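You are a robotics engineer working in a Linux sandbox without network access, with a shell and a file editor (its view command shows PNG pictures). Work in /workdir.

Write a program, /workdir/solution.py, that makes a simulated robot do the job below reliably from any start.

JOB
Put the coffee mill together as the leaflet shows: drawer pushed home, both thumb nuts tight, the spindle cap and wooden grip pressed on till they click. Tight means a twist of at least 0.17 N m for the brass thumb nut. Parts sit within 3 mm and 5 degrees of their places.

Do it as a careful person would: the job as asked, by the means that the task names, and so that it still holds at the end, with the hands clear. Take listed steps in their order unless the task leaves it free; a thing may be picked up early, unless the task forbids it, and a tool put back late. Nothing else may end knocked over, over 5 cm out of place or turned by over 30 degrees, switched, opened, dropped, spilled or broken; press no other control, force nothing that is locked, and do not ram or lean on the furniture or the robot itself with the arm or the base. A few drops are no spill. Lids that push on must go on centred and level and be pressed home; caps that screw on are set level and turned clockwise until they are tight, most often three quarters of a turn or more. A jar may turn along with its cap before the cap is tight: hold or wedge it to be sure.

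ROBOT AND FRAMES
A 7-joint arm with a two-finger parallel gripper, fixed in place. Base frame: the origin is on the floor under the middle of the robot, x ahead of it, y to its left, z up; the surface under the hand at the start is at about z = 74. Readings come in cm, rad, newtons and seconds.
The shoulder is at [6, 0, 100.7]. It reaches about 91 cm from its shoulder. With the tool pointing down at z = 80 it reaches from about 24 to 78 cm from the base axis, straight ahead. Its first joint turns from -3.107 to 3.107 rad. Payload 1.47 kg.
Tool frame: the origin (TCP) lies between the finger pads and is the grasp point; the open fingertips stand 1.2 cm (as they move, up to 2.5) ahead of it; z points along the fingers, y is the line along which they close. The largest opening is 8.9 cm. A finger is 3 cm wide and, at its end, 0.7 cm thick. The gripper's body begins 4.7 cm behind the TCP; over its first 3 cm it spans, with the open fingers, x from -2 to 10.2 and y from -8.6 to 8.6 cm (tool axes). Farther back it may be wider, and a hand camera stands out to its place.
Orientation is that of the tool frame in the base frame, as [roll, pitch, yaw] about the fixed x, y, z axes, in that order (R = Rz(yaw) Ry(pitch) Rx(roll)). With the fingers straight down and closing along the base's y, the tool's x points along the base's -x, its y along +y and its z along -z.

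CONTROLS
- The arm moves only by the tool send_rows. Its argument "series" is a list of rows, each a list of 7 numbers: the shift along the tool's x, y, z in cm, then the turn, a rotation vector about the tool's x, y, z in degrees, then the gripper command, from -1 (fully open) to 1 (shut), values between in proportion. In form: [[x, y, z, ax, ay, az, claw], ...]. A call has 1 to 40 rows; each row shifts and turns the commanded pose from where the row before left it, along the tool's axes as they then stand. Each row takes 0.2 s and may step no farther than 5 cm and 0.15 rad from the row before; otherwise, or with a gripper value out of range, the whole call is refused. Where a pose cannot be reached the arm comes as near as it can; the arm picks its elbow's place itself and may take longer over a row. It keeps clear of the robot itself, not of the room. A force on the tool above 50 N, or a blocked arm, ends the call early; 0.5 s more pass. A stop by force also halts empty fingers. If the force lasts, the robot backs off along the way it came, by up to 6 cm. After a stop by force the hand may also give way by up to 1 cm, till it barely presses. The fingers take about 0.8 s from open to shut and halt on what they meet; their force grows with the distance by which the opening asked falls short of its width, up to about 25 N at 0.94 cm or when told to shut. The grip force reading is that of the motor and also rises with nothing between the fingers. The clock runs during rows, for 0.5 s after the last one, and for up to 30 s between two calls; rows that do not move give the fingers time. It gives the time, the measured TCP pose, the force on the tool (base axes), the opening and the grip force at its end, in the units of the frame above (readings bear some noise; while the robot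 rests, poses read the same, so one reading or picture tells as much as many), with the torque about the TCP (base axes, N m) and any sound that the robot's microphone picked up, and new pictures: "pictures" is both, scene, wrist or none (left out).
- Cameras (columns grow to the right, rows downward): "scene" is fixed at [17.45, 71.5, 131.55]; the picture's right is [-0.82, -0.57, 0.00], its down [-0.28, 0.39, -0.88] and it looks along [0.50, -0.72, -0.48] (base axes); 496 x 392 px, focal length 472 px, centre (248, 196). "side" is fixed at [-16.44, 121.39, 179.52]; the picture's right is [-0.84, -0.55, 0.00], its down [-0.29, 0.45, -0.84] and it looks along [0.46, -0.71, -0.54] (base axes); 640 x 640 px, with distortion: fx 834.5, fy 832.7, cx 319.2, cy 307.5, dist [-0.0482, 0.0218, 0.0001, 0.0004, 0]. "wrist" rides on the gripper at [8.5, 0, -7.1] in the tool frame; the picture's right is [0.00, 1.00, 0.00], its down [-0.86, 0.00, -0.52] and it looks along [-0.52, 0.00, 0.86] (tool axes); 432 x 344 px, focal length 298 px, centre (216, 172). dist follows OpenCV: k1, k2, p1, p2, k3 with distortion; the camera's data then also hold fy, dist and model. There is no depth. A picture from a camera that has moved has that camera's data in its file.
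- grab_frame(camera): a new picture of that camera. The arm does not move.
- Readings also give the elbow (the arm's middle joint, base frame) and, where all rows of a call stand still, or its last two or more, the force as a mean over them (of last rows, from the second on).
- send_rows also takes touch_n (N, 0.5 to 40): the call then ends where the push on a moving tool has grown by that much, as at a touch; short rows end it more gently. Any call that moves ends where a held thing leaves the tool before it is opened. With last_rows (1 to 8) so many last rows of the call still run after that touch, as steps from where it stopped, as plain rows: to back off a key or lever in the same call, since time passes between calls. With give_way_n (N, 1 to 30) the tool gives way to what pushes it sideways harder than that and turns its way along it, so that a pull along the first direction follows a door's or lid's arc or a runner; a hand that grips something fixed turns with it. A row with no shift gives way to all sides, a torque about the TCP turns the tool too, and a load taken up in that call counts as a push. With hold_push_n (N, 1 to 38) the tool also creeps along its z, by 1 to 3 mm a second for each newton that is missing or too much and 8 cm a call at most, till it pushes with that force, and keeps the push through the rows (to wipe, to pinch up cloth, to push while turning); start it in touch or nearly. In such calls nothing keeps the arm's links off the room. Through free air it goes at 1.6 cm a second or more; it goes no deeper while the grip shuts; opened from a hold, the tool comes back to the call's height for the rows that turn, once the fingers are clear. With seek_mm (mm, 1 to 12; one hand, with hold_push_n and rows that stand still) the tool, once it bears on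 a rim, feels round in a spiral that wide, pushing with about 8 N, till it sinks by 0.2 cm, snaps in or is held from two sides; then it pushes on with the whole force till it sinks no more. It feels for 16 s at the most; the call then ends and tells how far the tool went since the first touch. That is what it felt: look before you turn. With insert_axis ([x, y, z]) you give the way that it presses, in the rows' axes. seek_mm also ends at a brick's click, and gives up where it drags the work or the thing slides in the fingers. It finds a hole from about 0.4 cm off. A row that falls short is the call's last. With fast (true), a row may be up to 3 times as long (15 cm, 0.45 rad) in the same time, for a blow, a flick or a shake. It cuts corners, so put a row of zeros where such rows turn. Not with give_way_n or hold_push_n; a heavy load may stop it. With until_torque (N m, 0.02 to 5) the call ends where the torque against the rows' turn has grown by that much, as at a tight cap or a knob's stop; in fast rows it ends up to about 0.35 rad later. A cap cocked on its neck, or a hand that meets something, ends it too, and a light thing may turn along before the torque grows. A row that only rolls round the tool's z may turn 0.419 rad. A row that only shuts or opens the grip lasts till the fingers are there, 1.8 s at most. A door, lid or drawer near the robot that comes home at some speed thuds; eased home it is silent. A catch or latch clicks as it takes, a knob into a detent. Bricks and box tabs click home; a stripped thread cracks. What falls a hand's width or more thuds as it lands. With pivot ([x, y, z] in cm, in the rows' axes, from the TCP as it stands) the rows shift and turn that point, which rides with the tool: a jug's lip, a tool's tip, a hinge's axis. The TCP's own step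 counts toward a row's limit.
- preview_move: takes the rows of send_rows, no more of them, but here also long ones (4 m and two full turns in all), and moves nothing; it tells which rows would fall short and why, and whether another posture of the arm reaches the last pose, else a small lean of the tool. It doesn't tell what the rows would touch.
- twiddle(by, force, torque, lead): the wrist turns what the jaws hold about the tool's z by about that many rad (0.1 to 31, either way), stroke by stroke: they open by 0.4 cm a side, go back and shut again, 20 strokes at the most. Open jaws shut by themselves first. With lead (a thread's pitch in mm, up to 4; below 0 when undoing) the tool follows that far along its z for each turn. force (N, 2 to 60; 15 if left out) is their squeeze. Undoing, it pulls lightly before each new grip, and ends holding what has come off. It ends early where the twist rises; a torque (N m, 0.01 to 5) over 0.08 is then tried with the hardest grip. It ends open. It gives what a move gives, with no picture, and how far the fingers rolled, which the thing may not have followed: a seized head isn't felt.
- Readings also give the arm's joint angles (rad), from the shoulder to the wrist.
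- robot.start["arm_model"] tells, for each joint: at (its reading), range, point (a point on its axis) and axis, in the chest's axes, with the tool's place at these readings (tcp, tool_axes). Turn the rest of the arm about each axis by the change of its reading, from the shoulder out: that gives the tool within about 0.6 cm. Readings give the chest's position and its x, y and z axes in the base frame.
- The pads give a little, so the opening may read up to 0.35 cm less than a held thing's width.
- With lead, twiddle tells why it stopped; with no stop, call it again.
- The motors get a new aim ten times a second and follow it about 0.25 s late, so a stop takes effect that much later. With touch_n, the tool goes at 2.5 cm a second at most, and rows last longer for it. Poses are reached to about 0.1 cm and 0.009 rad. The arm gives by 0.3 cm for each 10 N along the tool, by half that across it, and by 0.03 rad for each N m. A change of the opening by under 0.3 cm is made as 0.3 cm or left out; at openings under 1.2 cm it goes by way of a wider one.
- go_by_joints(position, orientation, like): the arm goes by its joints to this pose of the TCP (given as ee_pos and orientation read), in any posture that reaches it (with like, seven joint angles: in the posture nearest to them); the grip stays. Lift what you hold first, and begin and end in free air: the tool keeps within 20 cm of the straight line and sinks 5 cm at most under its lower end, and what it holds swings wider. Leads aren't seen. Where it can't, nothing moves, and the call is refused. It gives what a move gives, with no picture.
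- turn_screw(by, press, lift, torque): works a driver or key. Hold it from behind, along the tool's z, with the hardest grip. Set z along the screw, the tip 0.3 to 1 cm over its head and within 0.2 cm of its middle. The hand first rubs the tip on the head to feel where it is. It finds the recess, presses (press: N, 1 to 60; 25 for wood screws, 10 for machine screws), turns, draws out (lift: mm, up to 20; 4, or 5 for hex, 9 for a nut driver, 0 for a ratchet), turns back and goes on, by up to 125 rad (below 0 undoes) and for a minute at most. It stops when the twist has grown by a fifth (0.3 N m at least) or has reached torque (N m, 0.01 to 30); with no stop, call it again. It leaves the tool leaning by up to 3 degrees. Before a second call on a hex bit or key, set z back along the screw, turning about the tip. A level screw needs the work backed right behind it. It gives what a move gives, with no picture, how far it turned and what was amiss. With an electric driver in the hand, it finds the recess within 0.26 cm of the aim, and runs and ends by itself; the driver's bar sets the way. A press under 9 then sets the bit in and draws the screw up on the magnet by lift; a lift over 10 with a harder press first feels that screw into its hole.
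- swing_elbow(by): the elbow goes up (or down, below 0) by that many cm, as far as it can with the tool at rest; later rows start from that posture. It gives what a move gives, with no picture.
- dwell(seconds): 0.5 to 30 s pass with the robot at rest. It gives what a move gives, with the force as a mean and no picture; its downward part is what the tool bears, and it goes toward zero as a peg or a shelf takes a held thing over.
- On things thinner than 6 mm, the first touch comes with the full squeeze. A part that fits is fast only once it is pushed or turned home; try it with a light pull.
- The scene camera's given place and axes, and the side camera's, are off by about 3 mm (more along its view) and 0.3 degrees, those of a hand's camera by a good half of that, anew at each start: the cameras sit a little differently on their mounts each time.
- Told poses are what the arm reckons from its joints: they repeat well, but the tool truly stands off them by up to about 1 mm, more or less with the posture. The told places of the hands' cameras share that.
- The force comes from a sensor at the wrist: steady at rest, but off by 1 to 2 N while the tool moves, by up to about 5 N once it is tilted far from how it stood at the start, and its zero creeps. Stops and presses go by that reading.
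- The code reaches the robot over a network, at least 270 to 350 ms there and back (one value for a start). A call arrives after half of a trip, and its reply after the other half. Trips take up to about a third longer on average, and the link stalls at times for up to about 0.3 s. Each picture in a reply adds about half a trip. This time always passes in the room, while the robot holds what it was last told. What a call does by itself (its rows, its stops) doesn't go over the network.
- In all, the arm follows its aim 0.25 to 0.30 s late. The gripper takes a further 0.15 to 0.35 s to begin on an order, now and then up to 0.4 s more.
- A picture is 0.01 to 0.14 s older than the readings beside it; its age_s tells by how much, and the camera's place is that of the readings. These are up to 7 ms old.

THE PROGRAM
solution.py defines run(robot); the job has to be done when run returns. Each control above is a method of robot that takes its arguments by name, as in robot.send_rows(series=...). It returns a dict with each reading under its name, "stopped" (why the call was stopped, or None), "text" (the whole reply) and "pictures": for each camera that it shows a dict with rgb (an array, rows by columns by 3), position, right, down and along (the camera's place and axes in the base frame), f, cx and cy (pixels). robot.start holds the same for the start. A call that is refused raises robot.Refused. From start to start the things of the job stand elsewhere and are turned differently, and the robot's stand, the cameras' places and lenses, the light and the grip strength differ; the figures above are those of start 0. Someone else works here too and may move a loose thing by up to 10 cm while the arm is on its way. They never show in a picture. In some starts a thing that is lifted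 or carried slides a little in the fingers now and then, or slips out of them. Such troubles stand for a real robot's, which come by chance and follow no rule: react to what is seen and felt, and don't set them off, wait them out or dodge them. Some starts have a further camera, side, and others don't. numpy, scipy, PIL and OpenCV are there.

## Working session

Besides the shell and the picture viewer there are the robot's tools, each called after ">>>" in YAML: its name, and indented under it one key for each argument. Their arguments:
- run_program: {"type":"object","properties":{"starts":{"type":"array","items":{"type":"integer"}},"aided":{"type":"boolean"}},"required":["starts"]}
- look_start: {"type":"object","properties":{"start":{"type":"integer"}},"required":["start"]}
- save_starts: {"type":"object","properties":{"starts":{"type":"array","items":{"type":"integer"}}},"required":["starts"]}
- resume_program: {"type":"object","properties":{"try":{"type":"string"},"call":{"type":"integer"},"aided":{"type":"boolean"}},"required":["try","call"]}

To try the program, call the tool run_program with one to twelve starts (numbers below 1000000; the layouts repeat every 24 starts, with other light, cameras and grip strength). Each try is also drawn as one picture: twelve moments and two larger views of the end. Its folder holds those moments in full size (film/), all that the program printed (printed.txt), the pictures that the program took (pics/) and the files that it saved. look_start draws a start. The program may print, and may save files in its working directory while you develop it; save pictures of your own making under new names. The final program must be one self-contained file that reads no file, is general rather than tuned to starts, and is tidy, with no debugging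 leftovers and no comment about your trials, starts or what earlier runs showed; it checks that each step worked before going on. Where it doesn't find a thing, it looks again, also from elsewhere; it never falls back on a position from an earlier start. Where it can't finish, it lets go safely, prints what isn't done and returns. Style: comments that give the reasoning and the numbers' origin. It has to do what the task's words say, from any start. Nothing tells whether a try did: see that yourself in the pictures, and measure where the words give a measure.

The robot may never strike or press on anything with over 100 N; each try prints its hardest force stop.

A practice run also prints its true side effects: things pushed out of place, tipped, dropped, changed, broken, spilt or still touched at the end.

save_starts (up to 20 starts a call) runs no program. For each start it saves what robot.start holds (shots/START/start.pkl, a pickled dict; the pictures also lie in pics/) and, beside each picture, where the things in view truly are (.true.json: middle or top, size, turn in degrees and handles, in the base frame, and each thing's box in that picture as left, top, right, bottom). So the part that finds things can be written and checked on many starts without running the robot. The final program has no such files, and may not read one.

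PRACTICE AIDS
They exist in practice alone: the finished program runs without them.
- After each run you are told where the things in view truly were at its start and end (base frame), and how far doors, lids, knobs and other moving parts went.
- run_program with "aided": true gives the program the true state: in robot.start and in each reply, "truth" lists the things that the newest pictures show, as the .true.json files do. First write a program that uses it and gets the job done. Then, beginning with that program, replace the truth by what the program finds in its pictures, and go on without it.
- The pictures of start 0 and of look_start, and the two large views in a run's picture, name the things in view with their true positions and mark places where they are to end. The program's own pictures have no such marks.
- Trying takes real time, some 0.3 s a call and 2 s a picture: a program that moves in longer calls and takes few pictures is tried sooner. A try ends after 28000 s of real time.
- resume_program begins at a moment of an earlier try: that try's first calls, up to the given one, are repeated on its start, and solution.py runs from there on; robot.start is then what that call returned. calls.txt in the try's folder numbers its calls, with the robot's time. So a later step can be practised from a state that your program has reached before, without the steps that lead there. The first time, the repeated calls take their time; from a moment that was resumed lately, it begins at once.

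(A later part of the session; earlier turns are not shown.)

>>> run_program:
  starts: [145,146,150,153,154,156,158,161,162,163,144,157]
  aided: true

```text
start 145: the program ran to its end; ended at 7270 s after 3762 calls; force stops 0; side effects: none; picture: runs/034_start145/film.png
truly, at the start (base frame, cm): coffee mill middle [67.5, -3.1, 81.9], turned 87.0 degrees; ring burr middle [71.9, 21.6, 76.1], turned 140.0 degrees; mill spindle middle [69.5, 15.5, 81.4], turned -90.0 degrees; coil spring middle [70.6, 9.8, 75.0], turned 24.0 degrees; spring collar middle [63.0, 19.5, 75.8], turned -90.0 degrees; bean hopper middle [71.5, 41.1, 76.6], turned -82.0 degrees; brass pillar middle [70.0, 28.4, 77.1], turned 61.0 degrees; hopper lid middle [75.1, -21.2, 75.9], turned -90.0 degrees; brass pillar middle [62.5, 8.8, 76.3], turned -126.0 degrees; hopper lid middle [67.3, -21.2, 75.9], turned -90.0 degrees; iron bridge middle [51.0, 26.0, 76.0], turned -90.0 degrees; bearing bush middle [59.8, 44.0, 74.7], turned 110.0 degrees; setting wheel middle [56.5, 18.0, 75.8], turned -90.0 degrees; fibre washer middle [52.0, -19.0, 75.7], turned -90.0 degrees; crank handle middle [58.5, -21.0, 76.4], turned -90.0 degrees; mill drawer middle [68.7, -42.9, 77.0], turned -2.0 degrees
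truly, at the end (base frame, cm): coffee mill middle [55.9, -1.3, 81.9], turned -88.0 degrees; ring burr middle [56.2, -1.3, 83.1], turned 124.0 degrees; mill spindle middle [56.0, -1.4, 86.7], turned -88.0 degrees; spring collar middle [56.0, -1.5, 86.8], turned -108.0 degrees; bean hopper middle [56.1, -1.4, 85.5], turned -83.0 degrees; brass pillar middle [56.4, -8.1, 85.3], turned 20.0 degrees; hopper lid middle [52.7, -1.7, 88.4], turned 92.0 degrees; brass pillar middle [55.9, 5.5, 85.3], turned 169.0 degrees; hopper lid middle [59.4, -1.4, 88.4], turned -89.0 degrees; iron bridge middle [56.1, -1.4, 88.1], turned 92.0 degrees; bearing bush middle [56.0, -1.4, 88.5], turned 150.0 degrees; setting wheel middle [56.0, -1.5, 89.7], turned -100.0 degrees; fibre washer middle [56.0, -1.5, 90.3], turned -47.0 degrees; crank handle middle [56.1, -5.7, 91.9], turned -88.0 degrees; mill drawer middle [53.8, -1.4, 77.6], turned -88.0 degrees; brass thumb nut middle [55.9, 5.5, 89.2], turned 33.0 degrees
Trying again: the bush is 0.2 cm short of its seat
Trying again: the lid is 0.3 cm short of its seat
Trying again: the lid is 0.3 cm short of its seat
Trying again: the cap does not go into its place
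Trying again: the cap does not go into its place
Trying again: the cap does not go into its place
Trying again: the cap does not go into its place
Trying again: the cap does not go into its place
Trying again: the cap does not go into its place
Trying again: the cap does not go into its place
Trying again: the cap does not go into its place
Trying again: the grip does not go into its place
Trying again: the grip does not go into its place
Trying again: the grip does not go into its place
Trying again: the grip does not go into its place
Trying again: the grip does not go into its place
The mill is put together.

start 146: the program ran to its end; ended at 6655 s after 3469 calls; force stops 6, the hardest at 50 N; side effects: none; picture: runs/034_start146/film.png
truly, at the start (base frame, cm): coffee mill middle [70.5, -8.4, 81.9], turned -90.0 degrees; ring burr middle [77.0, 19.3, 76.1], turned -95.0 degrees; mill spindle middle [74.5, 10.5, 81.4], turned -90.0 degrees; coil spring middle [67.7, 23.1, 75.8], turned 31.0 degrees; spring collar middle [68.0, 14.5, 75.8], turned -90.0 degrees; bean hopper middle [82.0, 31.4, 76.9], turned -6.0 degrees; brass pillar middle [69.9, 41.5, 76.3], turned -94.0 degrees; hopper lid middle [80.1, -26.2, 75.9], turned -90.0 degrees; brass pillar middle [66.9, 8.9, 77.1], turned 108.0 degrees; hopper lid middle [72.3, -26.2, 75.9], turned -90.0 degrees; iron bridge middle [56.0, 21.0, 76.0], turned -90.0 degrees; bearing bush middle [59.8, 32.2, 75.5], turned 39.0 degrees; setting wheel middle [61.5, 13.0, 75.8], turned -90.0 degrees; fibre washer middle [57.0, -24.0, 75.7], turned -90.0 degrees; crank handle middle [63.5, -26.0, 76.4], turned -90.0 degrees; mill drawer middle [69.8, -43.3, 77.2], turned 98.0 degrees
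truly, at the end (base frame, cm): coffee mill middle [55.8, -6.1, 81.9], turned -90.0 degrees; ring burr middle [55.9, -6.1, 83.1], turned 118.0 degrees; mill spindle middle [56.0, -6.3, 86.7], turned -85.0 degrees; coil spring middle [55.9, -6.3, 85.4], turned 132.0 degrees; spring collar middle [56.0, -6.3, 86.8], turned -101.0 degrees; bean hopper middle [55.8, -6.2, 85.5], turned -132.0 degrees; brass pillar middle [56.1, -13.0, 85.3], turned -124.0 degrees; hopper lid middle [52.6, -6.2, 88.4], turned 91.0 degrees; brass pillar middle [56.0, 0.6, 85.3], turned 105.0 degrees; hopper lid middle [59.3, -6.2, 88.4], turned -89.0 degrees; iron bridge middle [56.0, -6.2, 88.1], turned 91.0 degrees; bearing bush middle [56.0, -6.3, 88.5], turned 12.0 degrees; setting wheel middle [56.0, -6.3, 89.7], turned -99.0 degrees; fibre washer middle [56.0, -6.3, 90.3], turned -54.0 degrees; crank handle middle [56.4, -10.5, 91.9], turned -85.0 degrees; mill drawer middle [53.6, -6.2, 77.6], turned -90.0 degrees
Trying again: go_by_joints was refused: it found no way there; nothing moved
Trying again: the bush does not go into its place
Trying again: the bush does not go into its place
Trying again: the lid is not in line with its place
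Trying again: the cap does not go into its place
Trying again: the cap does not go into its place
Trying again: the cap does not go into its place
Trying again: the cap does not go into its place
Trying again: the cap does not go into its place
Trying again: the cap does not go into its place
Trying again: the cap does not go into its place
Trying again: the cap does not go into its place
Trying again: the cap does not go into its place
Trying again: the cap does not go into its place
Trying again: the cap does not go into its place
Trying again: the cap does not go into its place
Stopped: the cap did not get into its place.  Not done: cap, grip

start 150: the program ran to its end; ended at 3258 s after 1651 calls; force stops 0; side effects: none; picture: runs/034_start150/film.png
truly, at the start (base frame, cm): coffee mill middle [64.6, -16.3, 81.9], turned -31.0 degrees; ring burr middle [75.0, 6.5, 76.1], turned -90.0 degrees; mill spindle middle [69.5, 0.5, 81.4], turned -90.0 degrees; coil spring middle [68.3, 8.8, 75.8], turned 2.0 degrees; spring collar middle [63.0, 4.5, 75.8], turned -90.0 degrees; bean hopper middle [81.5, 19.1, 76.5], turned -85.0 degrees; brass pillar middle [66.6, 29.7, 76.3], turned 27.0 degrees; hopper lid middle [75.1, -36.2, 75.9], turned -90.0 degrees; brass pillar middle [63.0, 30.8, 76.3], turned -173.0 degrees; hopper lid middle [67.3, -36.2, 75.9], turned -90.0 degrees; iron bridge middle [51.0, 11.0, 76.0], turned -90.0 degrees; bearing bush middle [57.6, 8.0, 75.5], turned -104.0 degrees; setting wheel middle [56.5, 3.0, 75.8], turned -90.0 degrees; fibre washer middle [52.0, -34.0, 75.7], turned -90.0 degrees; crank handle middle [58.5, -36.0, 76.4], turned -90.0 degrees; mill drawer middle [68.2, -60.0, 77.0], turned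 130.0 degrees
truly, at the end (base frame, cm): coffee mill middle [55.7, -16.7, 81.9], turned -85.0 degrees; ring burr middle [55.9, -16.7, 83.1], turned -119.0 degrees; mill spindle middle [56.0, -16.8, 86.7], turned -86.0 degrees; coil spring middle [56.0, -16.9, 85.4], turned 5.0 degrees; spring collar middle [56.0, -16.9, 86.8], turned -84.0 degrees; bean hopper middle [55.8, -16.7, 85.5], turned 147.0 degrees; brass pillar middle [55.3, -9.9, 85.3], turned 15.0 degrees; hopper lid middle [52.3, -17.1, 88.4], turned 94.0 degrees; brass pillar middle [56.4, -23.5, 85.3], turned 141.0 degrees; hopper lid middle [59.3, -16.5, 88.4], turned -86.0 degrees; iron bridge middle [55.9, -16.8, 88.1], turned 94.0 degrees; bearing bush middle [56.0, -16.8, 88.5], turned -52.0 degrees; setting wheel middle [56.0, -16.9, 89.7], turned -121.0 degrees; fibre washer middle [56.0, -16.9, 90.3], turned -100.0 degrees; crank handle middle [56.3, -21.1, 91.9], turned -86.0 degrees; mill drawer middle [53.6, -16.9, 77.6], turned -85.0 degrees
Trying again: go_by_joints was refused: it found no way there; nothing moved
Trying again: go_by_joints was refused: it found no way there; nothing moved
Trying again: go_by_joints was refused: it found no way there; nothing moved
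Trying again: the drawer slipped out of the fingers
Trying again: go_by_joints was refused: it found no way there; nothing moved
Trying again: the spindle is 0.2 cm short of its seat
Trying again: the bridge has slid too far in the fingers
Trying again: the bridge has slid too far in the fingers
Trying again: the bridge slipped out of the fingers
Trying again: the grip does not go into its place
Trying again: the grip does not go into its place
The mill is put together.

start 153: the program ran to its end; ended at 6854 s after 3764 calls; force stops 0; side effects: none; picture: runs/034_start153/film.png
truly, at the start (base frame, cm): coffee mill middle [63.6, -12.4, 81.9], turned 170.0 degrees; ring burr middle [75.7, 2.7, 76.1], turned 25.0 degrees; mill spindle middle [69.5, 5.5, 81.4], turned -90.0 degrees; coil spring middle [63.1, 33.3, 75.0], turned 159.0 degrees; spring collar middle [63.0, 9.5, 75.8], turned -90.0 degrees; bean hopper middle [72.3, 31.1, 76.6], turned 102.0 degrees; brass pillar middle [61.0, 28.4, 77.1], turned -2.0 degrees; hopper lid middle [74.9, -32.3, 75.9], turned -90.0 degrees; brass pillar middle [67.4, 14.2, 77.1], turned -49.0 degrees; hopper lid middle [67.1, -32.3, 75.9], turned -90.0 degrees; iron bridge middle [51.0, 16.0, 76.0], turned -90.0 degrees; bearing bush middle [58.8, 13.3, 75.5], turned -19.0 degrees; setting wheel middle [56.5, 8.0, 75.8], turned -90.0 degrees; fibre washer middle [51.8, -30.2, 75.7], turned -90.0 degrees; crank handle middle [58.3, -32.2, 76.4], turned -90.0 degrees; mill drawer middle [70.3, -46.3, 77.2], turned -90.0 degrees
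truly, at the end (base frame, cm): coffee mill middle [55.8, -11.7, 81.9], turned -93.0 degrees; ring burr middle [56.0, -11.7, 83.1], turned -22.0 degrees; mill spindle middle [55.8, -11.7, 86.7], turned -119.0 degrees; coil spring middle [55.8, -11.7, 85.4], turned 18.0 degrees; spring collar middle [55.8, -11.7, 86.8], turned -129.0 degrees; bean hopper middle [56.0, -11.7, 85.5], turned 61.0 degrees; brass pillar middle [55.6, -18.5, 85.3], turned 10.0 degrees; hopper lid middle [52.6, -11.6, 88.4], turned 87.0 degrees; brass pillar middle [56.3, -4.9, 85.3], turned -63.0 degrees; hopper lid middle [59.4, -12.1, 88.4], turned -94.0 degrees; iron bridge middle [55.9, -11.6, 88.1], turned 87.0 degrees; bearing bush middle [55.8, -11.7, 88.5], turned -16.0 degrees; setting wheel middle [55.8, -11.7, 89.7], turned -151.0 degrees; fibre washer middle [55.8, -11.7, 90.3], turned -124.0 degrees; crank handle middle [53.8, -15.4, 91.9], turned -119.0 degrees; mill drawer middle [53.6, -11.5, 77.6], turned -93.0 degrees
Trying again: the cap does not go into its place
Trying again: the cap does not go into its place
Trying again: the cap does not go into its place
Trying again: the cap does not go into its place
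Trying again: the cap does not go into its place
Trying again: the cap does not go into its place
Trying again: the cap does not go into its place
Trying again: the cap does not go into its place
Trying again: the cap does not go into its place
Trying again: the grip is not to be seen in its place
Trying again: the grip is nowhere to be seen
Trying again: the grip is nowhere to be seen
Trying again: the grip is nowhere to be seen
Trying again: the grip is nowhere to be seen
Trying again: the grip is nowhere to be seen
Trying again: the grip is nowhere to be seen
Trying again: the grip is nowhere to be seen
Trying again: the grip is nowhere to be seen
Trying again: the grip is nowhere to be seen
Trying again: the grip is nowhere to be seen
Trying again: the grip is nowhere to be seen
Stopped: the grip did not get into its place.  Not done: grip

start 154: the program ran to its end; ended at 6870 s after 3568 calls; force stops 0; side effects: none; picture: runs/034_start154/film.png
truly, at the start (base frame, cm): coffee mill middle [67.5, -6.0, 81.9], turned -90.0 degrees; ring burr middle [75.2, 9.0, 76.1], turned -9.0 degrees; mill spindle middle [69.5, 10.5, 81.4], turned -90.0 degrees; coil spring middle [68.6, 5.2, 75.0], turned 15.0 degrees; spring collar middle [63.0, 14.5, 75.8], turned -90.0 degrees; bean hopper middle [80.5, 21.0, 76.6], turned -149.0 degrees; brass pillar middle [74.1, 38.9, 76.3], turned 139.0 degrees; hopper lid middle [74.7, -26.4, 75.9], turned -89.0 degrees; brass pillar middle [69.5, 16.6, 77.1], turned -133.0 degrees; hopper lid middle [65.6, -22.6, 75.9], turned -118.0 degrees; iron bridge middle [51.0, 21.0, 76.0], turned -90.0 degrees; bearing bush middle [57.0, 20.0, 75.5], turned -90.0 degrees; setting wheel middle [56.5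, 13.0, 75.8], turned -90.0 degrees; fibre washer middle [51.5, -24.6, 75.7], turned -89.0 degrees; crank handle middle [58.1, -26.5, 76.4], turned -89.0 degrees; mill drawer middle [69.3, -49.3, 77.0], turned 42.0 degrees
truly, at the end (base frame, cm): coffee mill middle [55.8, -6.1, 81.9], turned -90.0 degrees; ring burr middle [56.0, -6.2, 83.1], turned -44.0 degrees; mill spindle middle [55.9, -6.2, 86.7], turned -101.0 degrees; spring collar middle [55.9, -6.3, 86.8], turned -84.0 degrees; bean hopper middle [56.0, -6.3, 85.5], turned 79.0 degrees; brass pillar middle [56.0, -12.9, 85.3], turned 115.0 degrees; hopper lid middle [52.7, -6.4, 88.4], turned 90.0 degrees; brass pillar middle [55.9, 0.7, 85.3], turned -137.0 degrees; hopper lid middle [59.3, -6.2, 88.4], turned -89.0 degrees; iron bridge middle [56.0, -6.1, 88.1], turned 90.0 degrees; bearing bush middle [55.9, -6.2, 88.5], turned -96.0 degrees; setting wheel middle [55.9, -6.2, 89.7], turned -98.0 degrees; fibre washer middle [55.9, -6.2, 90.3], turned -53.0 degrees; crank handle middle [55.1, -10.3, 91.9], turned -101.0 degrees; mill drawer middle [53.7, -6.0, 77.6], turned -90.0 degrees; brass thumb nut middle [56.1, -12.9, 89.2], turned 6.0 degrees
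Trying again: the burr slipped out of the fingers
Trying again: the cap does not go into its place
Trying again: the cap does not go into its place
Trying again: the cap slipped out of the fingers
A search for the cap was given up: go_by_joints was refused: it found no way there; nothing moved
Trying again: the cap has slid too far in the fingers
Trying again: the cap does not go into its place
Trying again: the grip does not go into its place
Trying again: the grip does not go into its place
Trying again: the grip does not go into its place
Trying again: the grip does not go into its place
Trying again: the grip does not go into its place
Trying again: the grip does not go into its place
A search for the grip was given up: go_by_joints was refused: it found no way there; nothing moved
Trying again: the grip does not go into its place
Trying again: the grip does not go into its place
Trying again: the grip is not to be seen in its place
Trying again: the grip is nowhere to be seen
Trying again: the grip is nowhere to be seen
Stopped: the grip did not get into its place.  Not done: grip

start 156: the program ran to its end; ended at 5966 s after 3051 calls; force stops 3, the hardest at 50 N; side effects: none; picture: runs/034_start156/film.png
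truly, at the start (base frame, cm): coffee mill middle [58.6, -15.0, 81.9], turned -77.0 degrees; ring burr middle [81.5, 11.5, 75.3], turned -7.0 degrees; mill spindle middle [69.5, 0.5, 81.4], turned -90.0 degrees; coil spring middle [71.4, 11.0, 75.8], turned -165.0 degrees; spring collar middle [63.0, 4.5, 75.8], turned -90.0 degrees; bean hopper middle [78.3, 27.6, 76.1], turned 23.0 degrees; brass pillar middle [68.4, 16.1, 77.1], turned -50.0 degrees; hopper lid middle [73.8, -32.3, 75.9], turned 90.0 degrees; brass pillar middle [63.6, 27.8, 76.3], turned -13.0 degrees; hopper lid middle [67.3, -36.2, 75.9], turned -90.0 degrees; iron bridge middle [51.0, 11.0, 76.0], turned -90.0 degrees; bearing bush middle [59.4, 12.4, 75.5], turned 16.0 degrees; setting wheel middle [56.5, 3.0, 75.8], turned -90.0 degrees; fibre washer middle [52.0, -34.0, 75.7], turned -90.0 degrees; crank handle middle [59.5, -36.9, 76.4], turned 129.0 degrees; mill drawer middle [60.7, -50.9, 77.2], turned 4.0 degrees
truly, at the end (base frame, cm): coffee mill middle [55.6, -16.0, 81.9], turned -86.0 degrees; ring burr middle [55.7, -16.0, 83.1], turned -34.0 degrees; mill spindle middle [55.8, -16.1, 86.7], turned -85.0 degrees; coil spring middle [55.9, -16.1, 85.4], turned -98.0 degrees; spring collar middle [55.8, -16.1, 86.8], turned -83.0 degrees; bean hopper middle [55.7, -16.1, 85.5], turned -108.0 degrees; brass pillar middle [55.3, -9.3, 85.3], turned -71.0 degrees; hopper lid middle [52.3, -16.4, 88.4], turned 94.0 degrees; brass pillar middle [56.3, -22.8, 85.3], turned -40.0 degrees; hopper lid middle [59.2, -15.9, 88.6], turned -85.0 degrees; iron bridge middle [55.7, -16.0, 88.1], turned 94.0 degrees; bearing bush middle [55.8, -16.1, 88.5], turned -7.0 degrees; setting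 wheel middle [55.8, -16.1, 89.7], turned -101.0 degrees; fibre washer middle [55.8, -16.1, 90.3], turned -56.0 degrees; crank handle middle [56.2, -20.3, 91.9], turned -85.0 degrees; mill drawer middle [53.4, -16.1, 77.6], turned -86.0 degrees
Trying again: the drawer does not go into its opening
Trying again: the drawer slipped out of the fingers
Trying again: the hopper is no longer where it was seen
Trying again: the cap does not go into its place
Trying again: the cap does not go into its place
Trying again: the cap does not go into its place
Trying again: the cap does not go into its place
Trying again: the cap does not go into its place
Trying again: the cap does not go into its place
Trying again: the cap does not go into its place
Trying again: the cap does not go into its place
Trying again: the cap does not go into its place
Trying again: the cap does not go into its place
Trying again: the cap is not to be seen in its place
Trying again: the cap does not go into its place
Stopped: the cap did not get into its place.  Not done: cap, grip

start 158: the program ran to its end; ended at 5787 s after 3017 calls; force stops 0; side effects: none; picture: runs/034_start158/film.png
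truly, at the start (base frame, cm): coffee mill middle [63.3, -15.0, 81.9], turned 176.0 degrees; ring burr middle [73.1, 9.0, 76.1], turned 149.0 degrees; mill spindle middle [69.5, 0.5, 81.4], turned -90.0 degrees; coil spring middle [82.0, 6.7, 75.0], turned -165.0 degrees; spring collar middle [63.0, 4.5, 75.8], turned -90.0 degrees; bean hopper middle [77.0, 25.1, 76.7], turned -151.0 degrees; brass pillar middle [65.7, 11.3, 77.1], turned -56.0 degrees; hopper lid middle [75.1, -36.2, 75.9], turned -90.0 degrees; brass pillar middle [73.1, 2.1, 77.1], turned 25.0 degrees; hopper lid middle [67.3, -36.2, 75.9], turned -90.0 degrees; iron bridge middle [51.0, 11.0, 76.0], turned -90.0 degrees; bearing bush middle [52.4, 30.0, 74.7], turned 175.0 degrees; setting wheel middle [56.5, 3.0, 75.8], turned -90.0 degrees; fibre washer middle [52.0, -34.0, 75.7], turned -90.0 degrees; crank handle middle [58.8, -33.8, 76.4], turned -104.0 degrees; mill drawer middle [68.3, -58.2, 77.0], turned 13.0 degrees
truly, at the end (base frame, cm): coffee mill middle [55.7, -16.2, 81.9], turned -94.0 degrees; ring burr middle [55.9, -16.2, 83.1], turned 53.0 degrees; mill spindle middle [56.0, -16.3, 86.7], turned -101.0 degrees; coil spring middle [56.0, -16.2, 85.4], turned 38.0 degrees; spring collar middle [56.0, -16.3, 86.8], turned -103.0 degrees; bean hopper middle [55.8, -16.1, 85.5], turned -163.0 degrees; brass pillar middle [55.3, -22.9, 85.3], turned -95.0 degrees; hopper lid middle [52.6, -15.8, 88.4], turned 85.0 degrees; brass pillar middle [56.4, -9.4, 85.3], turned -132.0 degrees; hopper lid middle [59.3, -16.2, 88.4], turned -94.0 degrees; iron bridge middle [56.0, -16.2, 88.1], turned 86.0 degrees; bearing bush middle [56.0, -16.3, 88.5], turned 118.0 degrees;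 setting wheel middle [56.0, -16.3, 89.7], turned -107.0 degrees; fibre washer middle [56.0, -16.3, 90.3], turned -107.0 degrees; crank handle middle [55.2, -20.4, 91.9], turned -101.0 degrees; mill drawer middle [53.5, -16.0, 77.6], turned -94.0 degrees
Trying again: the fingers closed to 0.0 cm on the burr, not to 4.2
Trying again: the burr slipped out of the fingers
Trying again: the pillar slipped out of the fingers
Trying again: the cap does not go into its place
Trying again: the cap does not go into its place
Trying again: the cap does not go into its place
Trying again: the cap does not go into its place
Trying again: the cap does not go into its place
Trying again: the cap does not go into its place
Trying again: the cap does not go into its place
Trying again: the cap slipped out of the fingers
Trying again: the cap does not go into its place
Trying again: the cap does not go into its place
Trying again: the cap does not go into its place
Trying again: the cap does not go into its place
Stopped: the cap did not get into its place.  Not done: cap, grip

start 161: the program ran to its end; ended at 4907 s after 2568 calls; force stops 0; side effects: none; picture: runs/034_start161/film.png
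truly, at the start (base frame, cm): coffee mill middle [67.3, -17.4, 81.9], turned 89.0 degrees; ring burr middle [68.6, 8.1, 76.1], turned 71.0 degrees; mill spindle middle [69.5, 0.5, 81.4], turned -90.0 degrees; coil spring middle [65.1, -3.5, 75.0], turned -156.0 degrees; spring collar middle [63.0, 4.5, 75.8], turned -90.0 degrees; bean hopper middle [78.2, 20.8, 76.9], turned 114.0 degrees; brass pillar middle [61.7, 17.2, 77.1], turned 164.0 degrees; hopper lid middle [75.1, -36.2, 75.9], turned -90.0 degrees; brass pillar middle [65.3, 29.7, 76.3], turned 25.0 degrees; hopper lid middle [67.3, -36.2, 75.9], turned -90.0 degrees; iron bridge middle [51.0, 11.0, 76.0], turned -90.0 degrees; bearing bush middle [54.1, 28.8, 74.7], turned -151.0 degrees; setting wheel middle [56.5, 3.0, 75.8], turned -90.0 degrees; fibre washer middle [52.0, -34.0, 75.7], turned -90.0 degrees; crank handle middle [61.8, -33.9, 76.4], turned 95.0 degrees; mill drawer middle [68.6, -52.9, 77.2], turned 96.0 degrees
truly, at the end (base frame, cm): coffee mill middle [55.8, -16.2, 81.9], turned -89.0 degrees; ring burr middle [56.0, -16.2, 83.1], turned 75.0 degrees; mill spindle middle [56.1, -16.3, 86.7], turned -90.0 degrees; spring collar middle [56.1, -16.4, 86.8], turned -120.0 degrees; bean hopper middle [56.0, -16.1, 85.5], turned 88.0 degrees; brass pillar middle [56.0, -9.4, 85.3], turned 127.0 degrees; hopper lid middle [52.5, -16.1, 88.4], turned 92.0 degrees; brass pillar middle [56.1, -23.1, 85.3], turned -35.0 degrees; hopper lid middle [59.4, -16.0, 88.4], turned -90.0 degrees; iron bridge middle [56.0, -16.3, 88.1], turned 91.0 degrees; bearing bush middle [56.1, -16.3, 88.5], turned 99.0 degrees; setting wheel middle [56.0, -16.4, 89.7], turned -119.0 degrees; fibre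 washer middle [56.1, -16.3, 90.3], turned -94.0 degrees; crank handle middle [56.1, -20.5, 91.9], turned -90.0 degrees; mill drawer middle [53.7, -16.2, 77.6], turned -89.0 degrees; brass thumb nut middle [56.2, -23.0, 89.2], turned 154.0 degrees
Trying again: the cap does not go into its place
Trying again: the cap does not go into its place
Trying again: the grip does not go into its place
Trying again: the grip does not go into its place
Trying again: the grip is not to be seen in its place
Trying again: the grip is not to be seen in its place
Trying again: the fingers met something on their way to the grip
Trying again: the grip is not to be seen in its place
Trying again: the grip does not go into its place
The mill is put together.

start 162: the program ran to its end; ended at 4914 s after 2524 calls; force stops 0; side effects: none; picture: runs/034_start162/film.png
truly, at the start (base frame, cm): coffee mill middle [65.0, -15.0, 81.9], turned -159.0 degrees; ring burr middle [75.9, 7.7, 76.1], turned -162.0 degrees; mill spindle middle [69.5, 0.5, 81.4], turned -90.0 degrees; coil spring middle [62.6, -0.5, 75.8], turned -107.0 degrees; spring collar middle [63.0, 4.5, 75.8], turned -90.0 degrees; bean hopper middle [76.5, 22.7, 76.9], turned 48.0 degrees; brass pillar middle [65.2, 33.5, 76.3], turned 110.0 degrees; hopper lid middle [75.1, -36.2, 75.9], turned -90.0 degrees; brass pillar middle [64.4, 28.4, 76.3], turned -98.0 degrees; hopper lid middle [67.3, -36.2, 75.9], turned -90.0 degrees; iron bridge middle [51.0, 11.0, 76.0], turned -90.0 degrees; bearing bush middle [56.3, 30.8, 74.7], turned 162.0 degrees; setting wheel middle [56.5, 3.0, 75.8], turned -90.0 degrees; fibre washer middle [52.0, -34.0, 75.7], turned -90.0 degrees; crank handle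 middle [59.9, -36.0, 76.4], turned -99.0 degrees; mill drawer middle [70.5, -50.2, 77.2], turned -90.0 degrees
truly, at the end (base frame, cm): coffee mill middle [55.7, -16.2, 81.9], turned -92.0 degrees; ring burr middle [55.9, -16.3, 83.1], turned 169.0 degrees; mill spindle middle [55.9, -16.4, 86.7], turned -92.0 degrees; coil spring middle [55.8, -16.4, 85.4], turned -137.0 degrees; spring collar middle [55.9, -16.5, 86.8], turned -99.0 degrees; bean hopper middle [55.9, -16.3, 85.5], turned 12.0 degrees; brass pillar middle [55.7, -23.0, 85.3], turned 49.0 degrees; hopper lid middle [52.5, -16.2, 88.4], turned 88.0 degrees; brass pillar middle [56.2, -9.5, 85.3], turned -142.0 degrees; hopper lid middle [59.3, -16.5, 88.4], turned -93.0 degrees; iron bridge middle [55.8, -16.3, 88.1], turned 88.0 degrees; bearing bush middle [55.9, -16.4, 88.5], turned 31.0 degrees; setting wheel middle [55.9, -16.4, 89.7], turned -92.0 degrees; fibre washer middle [55.9, -16.4, 90.3], turned -92.0 degrees; crank handle middle [55.7, -20.6, 91.9], turned -92.0 degrees; mill drawer middle [53.5, -16.3, 77.6], turned -92.0 degrees
Trying again: the fingers closed to 0.0 cm on the lid, not to 1.4
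Trying again: the lid is not to be seen in its place
Trying again: the cap does not go into its place
Trying again: the cap does not go into its place
Trying again: the cap does not go into its place
Trying again: the cap does not go into its place
Trying again: the cap does not go into its place
Trying again: the cap does not go into its place
Trying again: the cap does not go into its place
The mill is put together.

start 163: the program ran to its end; ended at 5590 s after 2933 calls; force stops 0; side effects: none; picture: runs/034_start163/film.png
truly, at the start (base frame, cm): coffee mill middle [59.6, 4.1, 81.9], turned -93.0 degrees; ring burr middle [75.9, 14.1, 75.3], turned 127.0 degrees; mill spindle middle [69.5, 20.5, 81.4], turned -90.0 degrees; coil spring middle [62.3, 43.0, 75.8], turned 91.0 degrees; spring collar middle [63.0, 24.5, 75.8], turned -90.0 degrees; bean hopper middle [72.9, 42.4, 76.9], turned -80.0 degrees; brass pillar middle [66.6, 16.3, 76.3], turned 89.0 degrees; hopper lid middle [75.1, -16.2, 75.9], turned -90.0 degrees; brass pillar middle [62.3, 50.8, 76.3], turned 74.0 degrees; hopper lid middle [64.4, -13.2, 75.9], turned -82.0 degrees; iron bridge middle [51.0, 31.0, 76.0], turned -90.0 degrees; bearing bush middle [49.2, 42.6, 75.5], turned -78.0 degrees; setting wheel middle [56.5, 23.0, 75.8], turned -90.0 degrees; fibre washer middle [52.0, -14.0, 75.7], turned -90.0 degrees; crank handle middle [58.5, -16.0, 76.4], turned -90.0 degrees; mill drawer middle [69.8, -31.9, 77.2], turned -81.0 degrees
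truly, at the end (base frame, cm): coffee mill middle [55.6, 4.0, 81.9], turned -91.0 degrees; ring burr middle [55.8, 3.9, 83.1], turned 123.0 degrees; mill spindle middle [55.9, 3.9, 86.7], turned -99.0 degrees; coil spring middle [55.8, 4.0, 85.4], turned -62.0 degrees; spring collar middle [55.9, 3.9, 86.8], turned -91.0 degrees; bean hopper middle [55.7, 3.9, 85.5], turned -138.0 degrees; brass pillar middle [56.0, 10.8, 85.3], turned 92.0 degrees; hopper lid middle [52.3, 3.9, 88.4], turned 89.0 degrees; brass pillar middle [55.7, -2.9, 85.3], turned 30.0 degrees; hopper lid middle [59.2, 3.9, 88.4], turned -91.0 degrees; iron bridge middle [55.9, 4.0, 88.1], turned -91.0 degrees; bearing bush middle [55.9, 4.0, 88.5], turned -124.0 degrees; setting wheel middle [55.9, 4.0, 89.7], turned -126.0 degrees; fibre washer middle [55.9, 4.0, 90.3], turned -72.0 degrees; crank handle middle [55.3, -0.2, 91.9], turned -99.0 degrees; mill drawer middle [53.5, 4.1, 77.6], turned -91.0 degrees
Trying again: the cap does not go into its place
Trying again: the cap does not go into its place
Trying again: the cap does not go into its place
Trying again: the cap does not go into its place
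Trying again: the cap does not go into its place
Trying again: the cap does not go into its place
Trying again: the cap does not go into its place
Trying again: the cap does not go into its place
Trying again: the cap does not go into its place
Trying again: the cap does not go into its place
Trying again: the cap does not go into its place
Trying again: the cap does not go into its place
Stopped: the cap did not get into its place.  Not done: cap, grip

start 144: the program ran to its end; ended at 4796 s after 2426 calls; force stops 0; side effects: none; picture: runs/034_start144/film.png
truly, at the start (base frame, cm): coffee mill middle [70.3, -8.8, 81.9], turned -91.0 degrees; ring burr middle [75.4, 10.9, 76.1], turned 180.0 degrees; mill spindle middle [74.5, 5.5, 81.4], turned -90.0 degrees; coil spring middle [70.1, 3.9, 75.8], turned 165.0 degrees; spring collar middle [68.0, 9.5, 75.8], turned -90.0 degrees; bean hopper middle [80.6, 31.7, 76.5], turned -128.0 degrees; brass pillar middle [69.6, 33.1, 76.3], turned 31.0 degrees; hopper lid middle [80.1, -31.2, 75.9], turned -90.0 degrees; brass pillar middle [68.5, 24.8, 77.1], turned -10.0 degrees; hopper lid middle [69.4, -27.5, 75.9], turned 105.0 degrees; iron bridge middle [56.0, 16.0, 76.0], turned -90.0 degrees; bearing bush middle [58.4, 31.2, 74.7], turned 79.0 degrees; setting wheel middle [61.5, 8.0, 75.8], turned -90.0 degrees; fibre washer middle [57.0, -29.0, 75.7], turned -90.0 degrees; crank handle middle [63.5, -31.0, 76.4], turned -90.0 degrees; mill drawer middle [73.2, -55.0, 76.9], turned 104.0 degrees
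truly, at the end (base frame, cm): coffee mill middle [55.8, -10.8, 81.9], turned -91.0 degrees; ring burr middle [56.0, -10.8, 83.1], turned -130.0 degrees; mill spindle middle [56.1, -10.9, 86.7], turned -92.0 degrees; spring collar middle [56.1, -10.9, 86.8], turned -90.0 degrees; bean hopper middle [56.1, -10.8, 85.5], turned -112.0 degrees; brass pillar middle [55.9, -17.6, 85.3], turned 90.0 degrees; hopper lid middle [52.7, -10.9, 88.4], turned 89.0 degrees; brass pillar middle [56.1, -4.1, 85.3], turned -66.0 degrees; hopper lid middle [59.5, -11.0, 88.6], turned -89.0 degrees; iron bridge middle [56.1, -10.8, 88.1], turned 89.0 degrees; bearing bush middle [56.1, -10.9, 88.5], turned -14.0 degrees; setting wheel middle [56.1, -10.9, 89.7], turned -92.0 degrees; fibre washer middle [56.1, -10.9, 90.3], turned -59.0 degrees; crank handle middle [56.0, -15.1, 91.9], turned -92.0 degrees; mill drawer middle [53.6, -10.7, 77.6], turned -91.0 degrees; brass thumb nut middle [55.9, -17.6, 89.2], turned -15.0 degrees
Trying again: the cap does not go into its place
Trying again: the cap does not go into its place
Trying again: go_by_joints was refused: it found no way there; nothing moved
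Trying again: the grip is not to be seen in its place
Trying again: the fingers met something on their way to the grip
Trying again: the grip is not to be seen in its place
Trying again: the grip is not to be seen in its place
Trying again: the grip is not to be seen in its place
The mill is put together.

start 157: the program ran to its end; ended at 6704 s after 3484 calls; force stops 0; side effects: none; picture: runs/034_start157/film.png
truly, at the start (base frame, cm): coffee mill middle [68.6, -6.4, 81.9], turned -93.0 degrees; ring burr middle [73.3, 16.7, 76.1], turned 145.0 degrees; mill spindle middle [69.5, 10.5, 81.4], turned -90.0 degrees; coil spring middle [61.9, 26.2, 75.8], turned 45.0 degrees; spring collar middle [63.0, 14.5, 75.8], turned -90.0 degrees; bean hopper middle [72.3, 27.8, 76.9], turned -90.0 degrees; brass pillar middle [70.6, 38.7, 76.3], turned 28.0 degrees; hopper lid middle [75.1, -26.2, 75.9], turned -90.0 degrees; brass pillar middle [73.3, 6.6, 76.3], turned 100.0 degrees; hopper lid middle [67.3, -26.2, 75.9], turned -90.0 degrees; iron bridge middle [51.0, 21.0, 76.0], turned -90.0 degrees; bearing bush middle [57.0, 20.0, 75.5], turned -90.0 degrees; setting wheel middle [56.5, 13.0, 75.8], turned -90.0 degrees; fibre washer middle [52.0, -24.0, 75.7], turned -90.0 degrees; crank handle middle [58.5, -26.0, 76.4], turned -90.0 degrees; mill drawer middle [70.6, -39.4, 77.2], turned 85.0 degrees
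truly, at the end (base frame, cm): coffee mill middle [55.7, -5.9, 81.9], turned -91.0 degrees; ring burr middle [56.0, -5.9, 83.1], turned 133.0 degrees; mill spindle middle [55.9, -6.0, 86.7], turned -100.0 degrees; coil spring middle [55.9, -5.9, 85.4], turned 55.0 degrees; spring collar middle [55.9, -6.0, 86.8], turned -109.0 degrees; bean hopper middle [56.0, -5.8, 85.5], turned -144.0 degrees; brass pillar middle [55.8, -12.7, 85.3], turned 0.0 degrees; hopper lid middle [52.7, -5.8, 88.4], turned 89.0 degrees; brass pillar middle [56.0, 0.9, 85.3], turned 114.0 degrees; hopper lid middle [59.4, -5.7, 88.4], turned -90.0 degrees; iron bridge middle [56.0, -5.9, 88.1], turned 89.0 degrees; bearing bush middle [55.9, -5.9, 88.5], turned -102.0 degrees; setting wheel middle [55.9, -5.9, 89.7], turned -76.0 degrees; fibre washer middle [55.9, -5.9, 90.3], turned -62.0 degrees; crank handle middle [55.2, -10.0, 91.9], turned -100.0 degrees; mill drawer middle [53.6, -5.9, 77.6], turned -91.0 degrees
Trying again: the fingers closed to 0.0 cm on the lid, not to 1.4
Trying again: the cap does not go into its place
Trying again: the cap does not go into its place
Trying again: the cap does not go into its place
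Trying again: go_by_joints was refused: it found no way there; nothing moved
Trying again: the grip does not go into its place
Trying again: the grip does not go into its place
Trying again: the grip does not go into its place
Trying again: the grip does not go into its place
Trying again: the grip does not go into its place
Trying again: the grip does not go into its place
Trying again: the grip does not go into its place
Trying again: the grip does not go into its place
Trying again: the grip does not go into its place
Trying again: the grip does not go into its place
Trying again: the grip does not go into its place
Stopped: the grip did not get into its place.  Not done: grip
```

```bash
cd /workdir; ls runs | tail -20; wc -l src/*
```

```text
033_start124
033_start125
033_start127
033_start128
033_start131
033_start133
033_start135
033_start136
034_start144
034_start145
034_start146
034_start150
034_start153
034_start154
034_start156
034_start157
034_start158
034_start161
034_start162
034_start163
    90 src/a_base.py
   140 src/b_arm.py
   243 src/c_shapes.py
   300 src/d_view.py
   294 src/e_find.py
   240 src/f_plan.py
    83 src/g_parts.py
   246 src/h_scout.py
   292 src/i_handle.py
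   383 src/j_job.py
  2311 total
```

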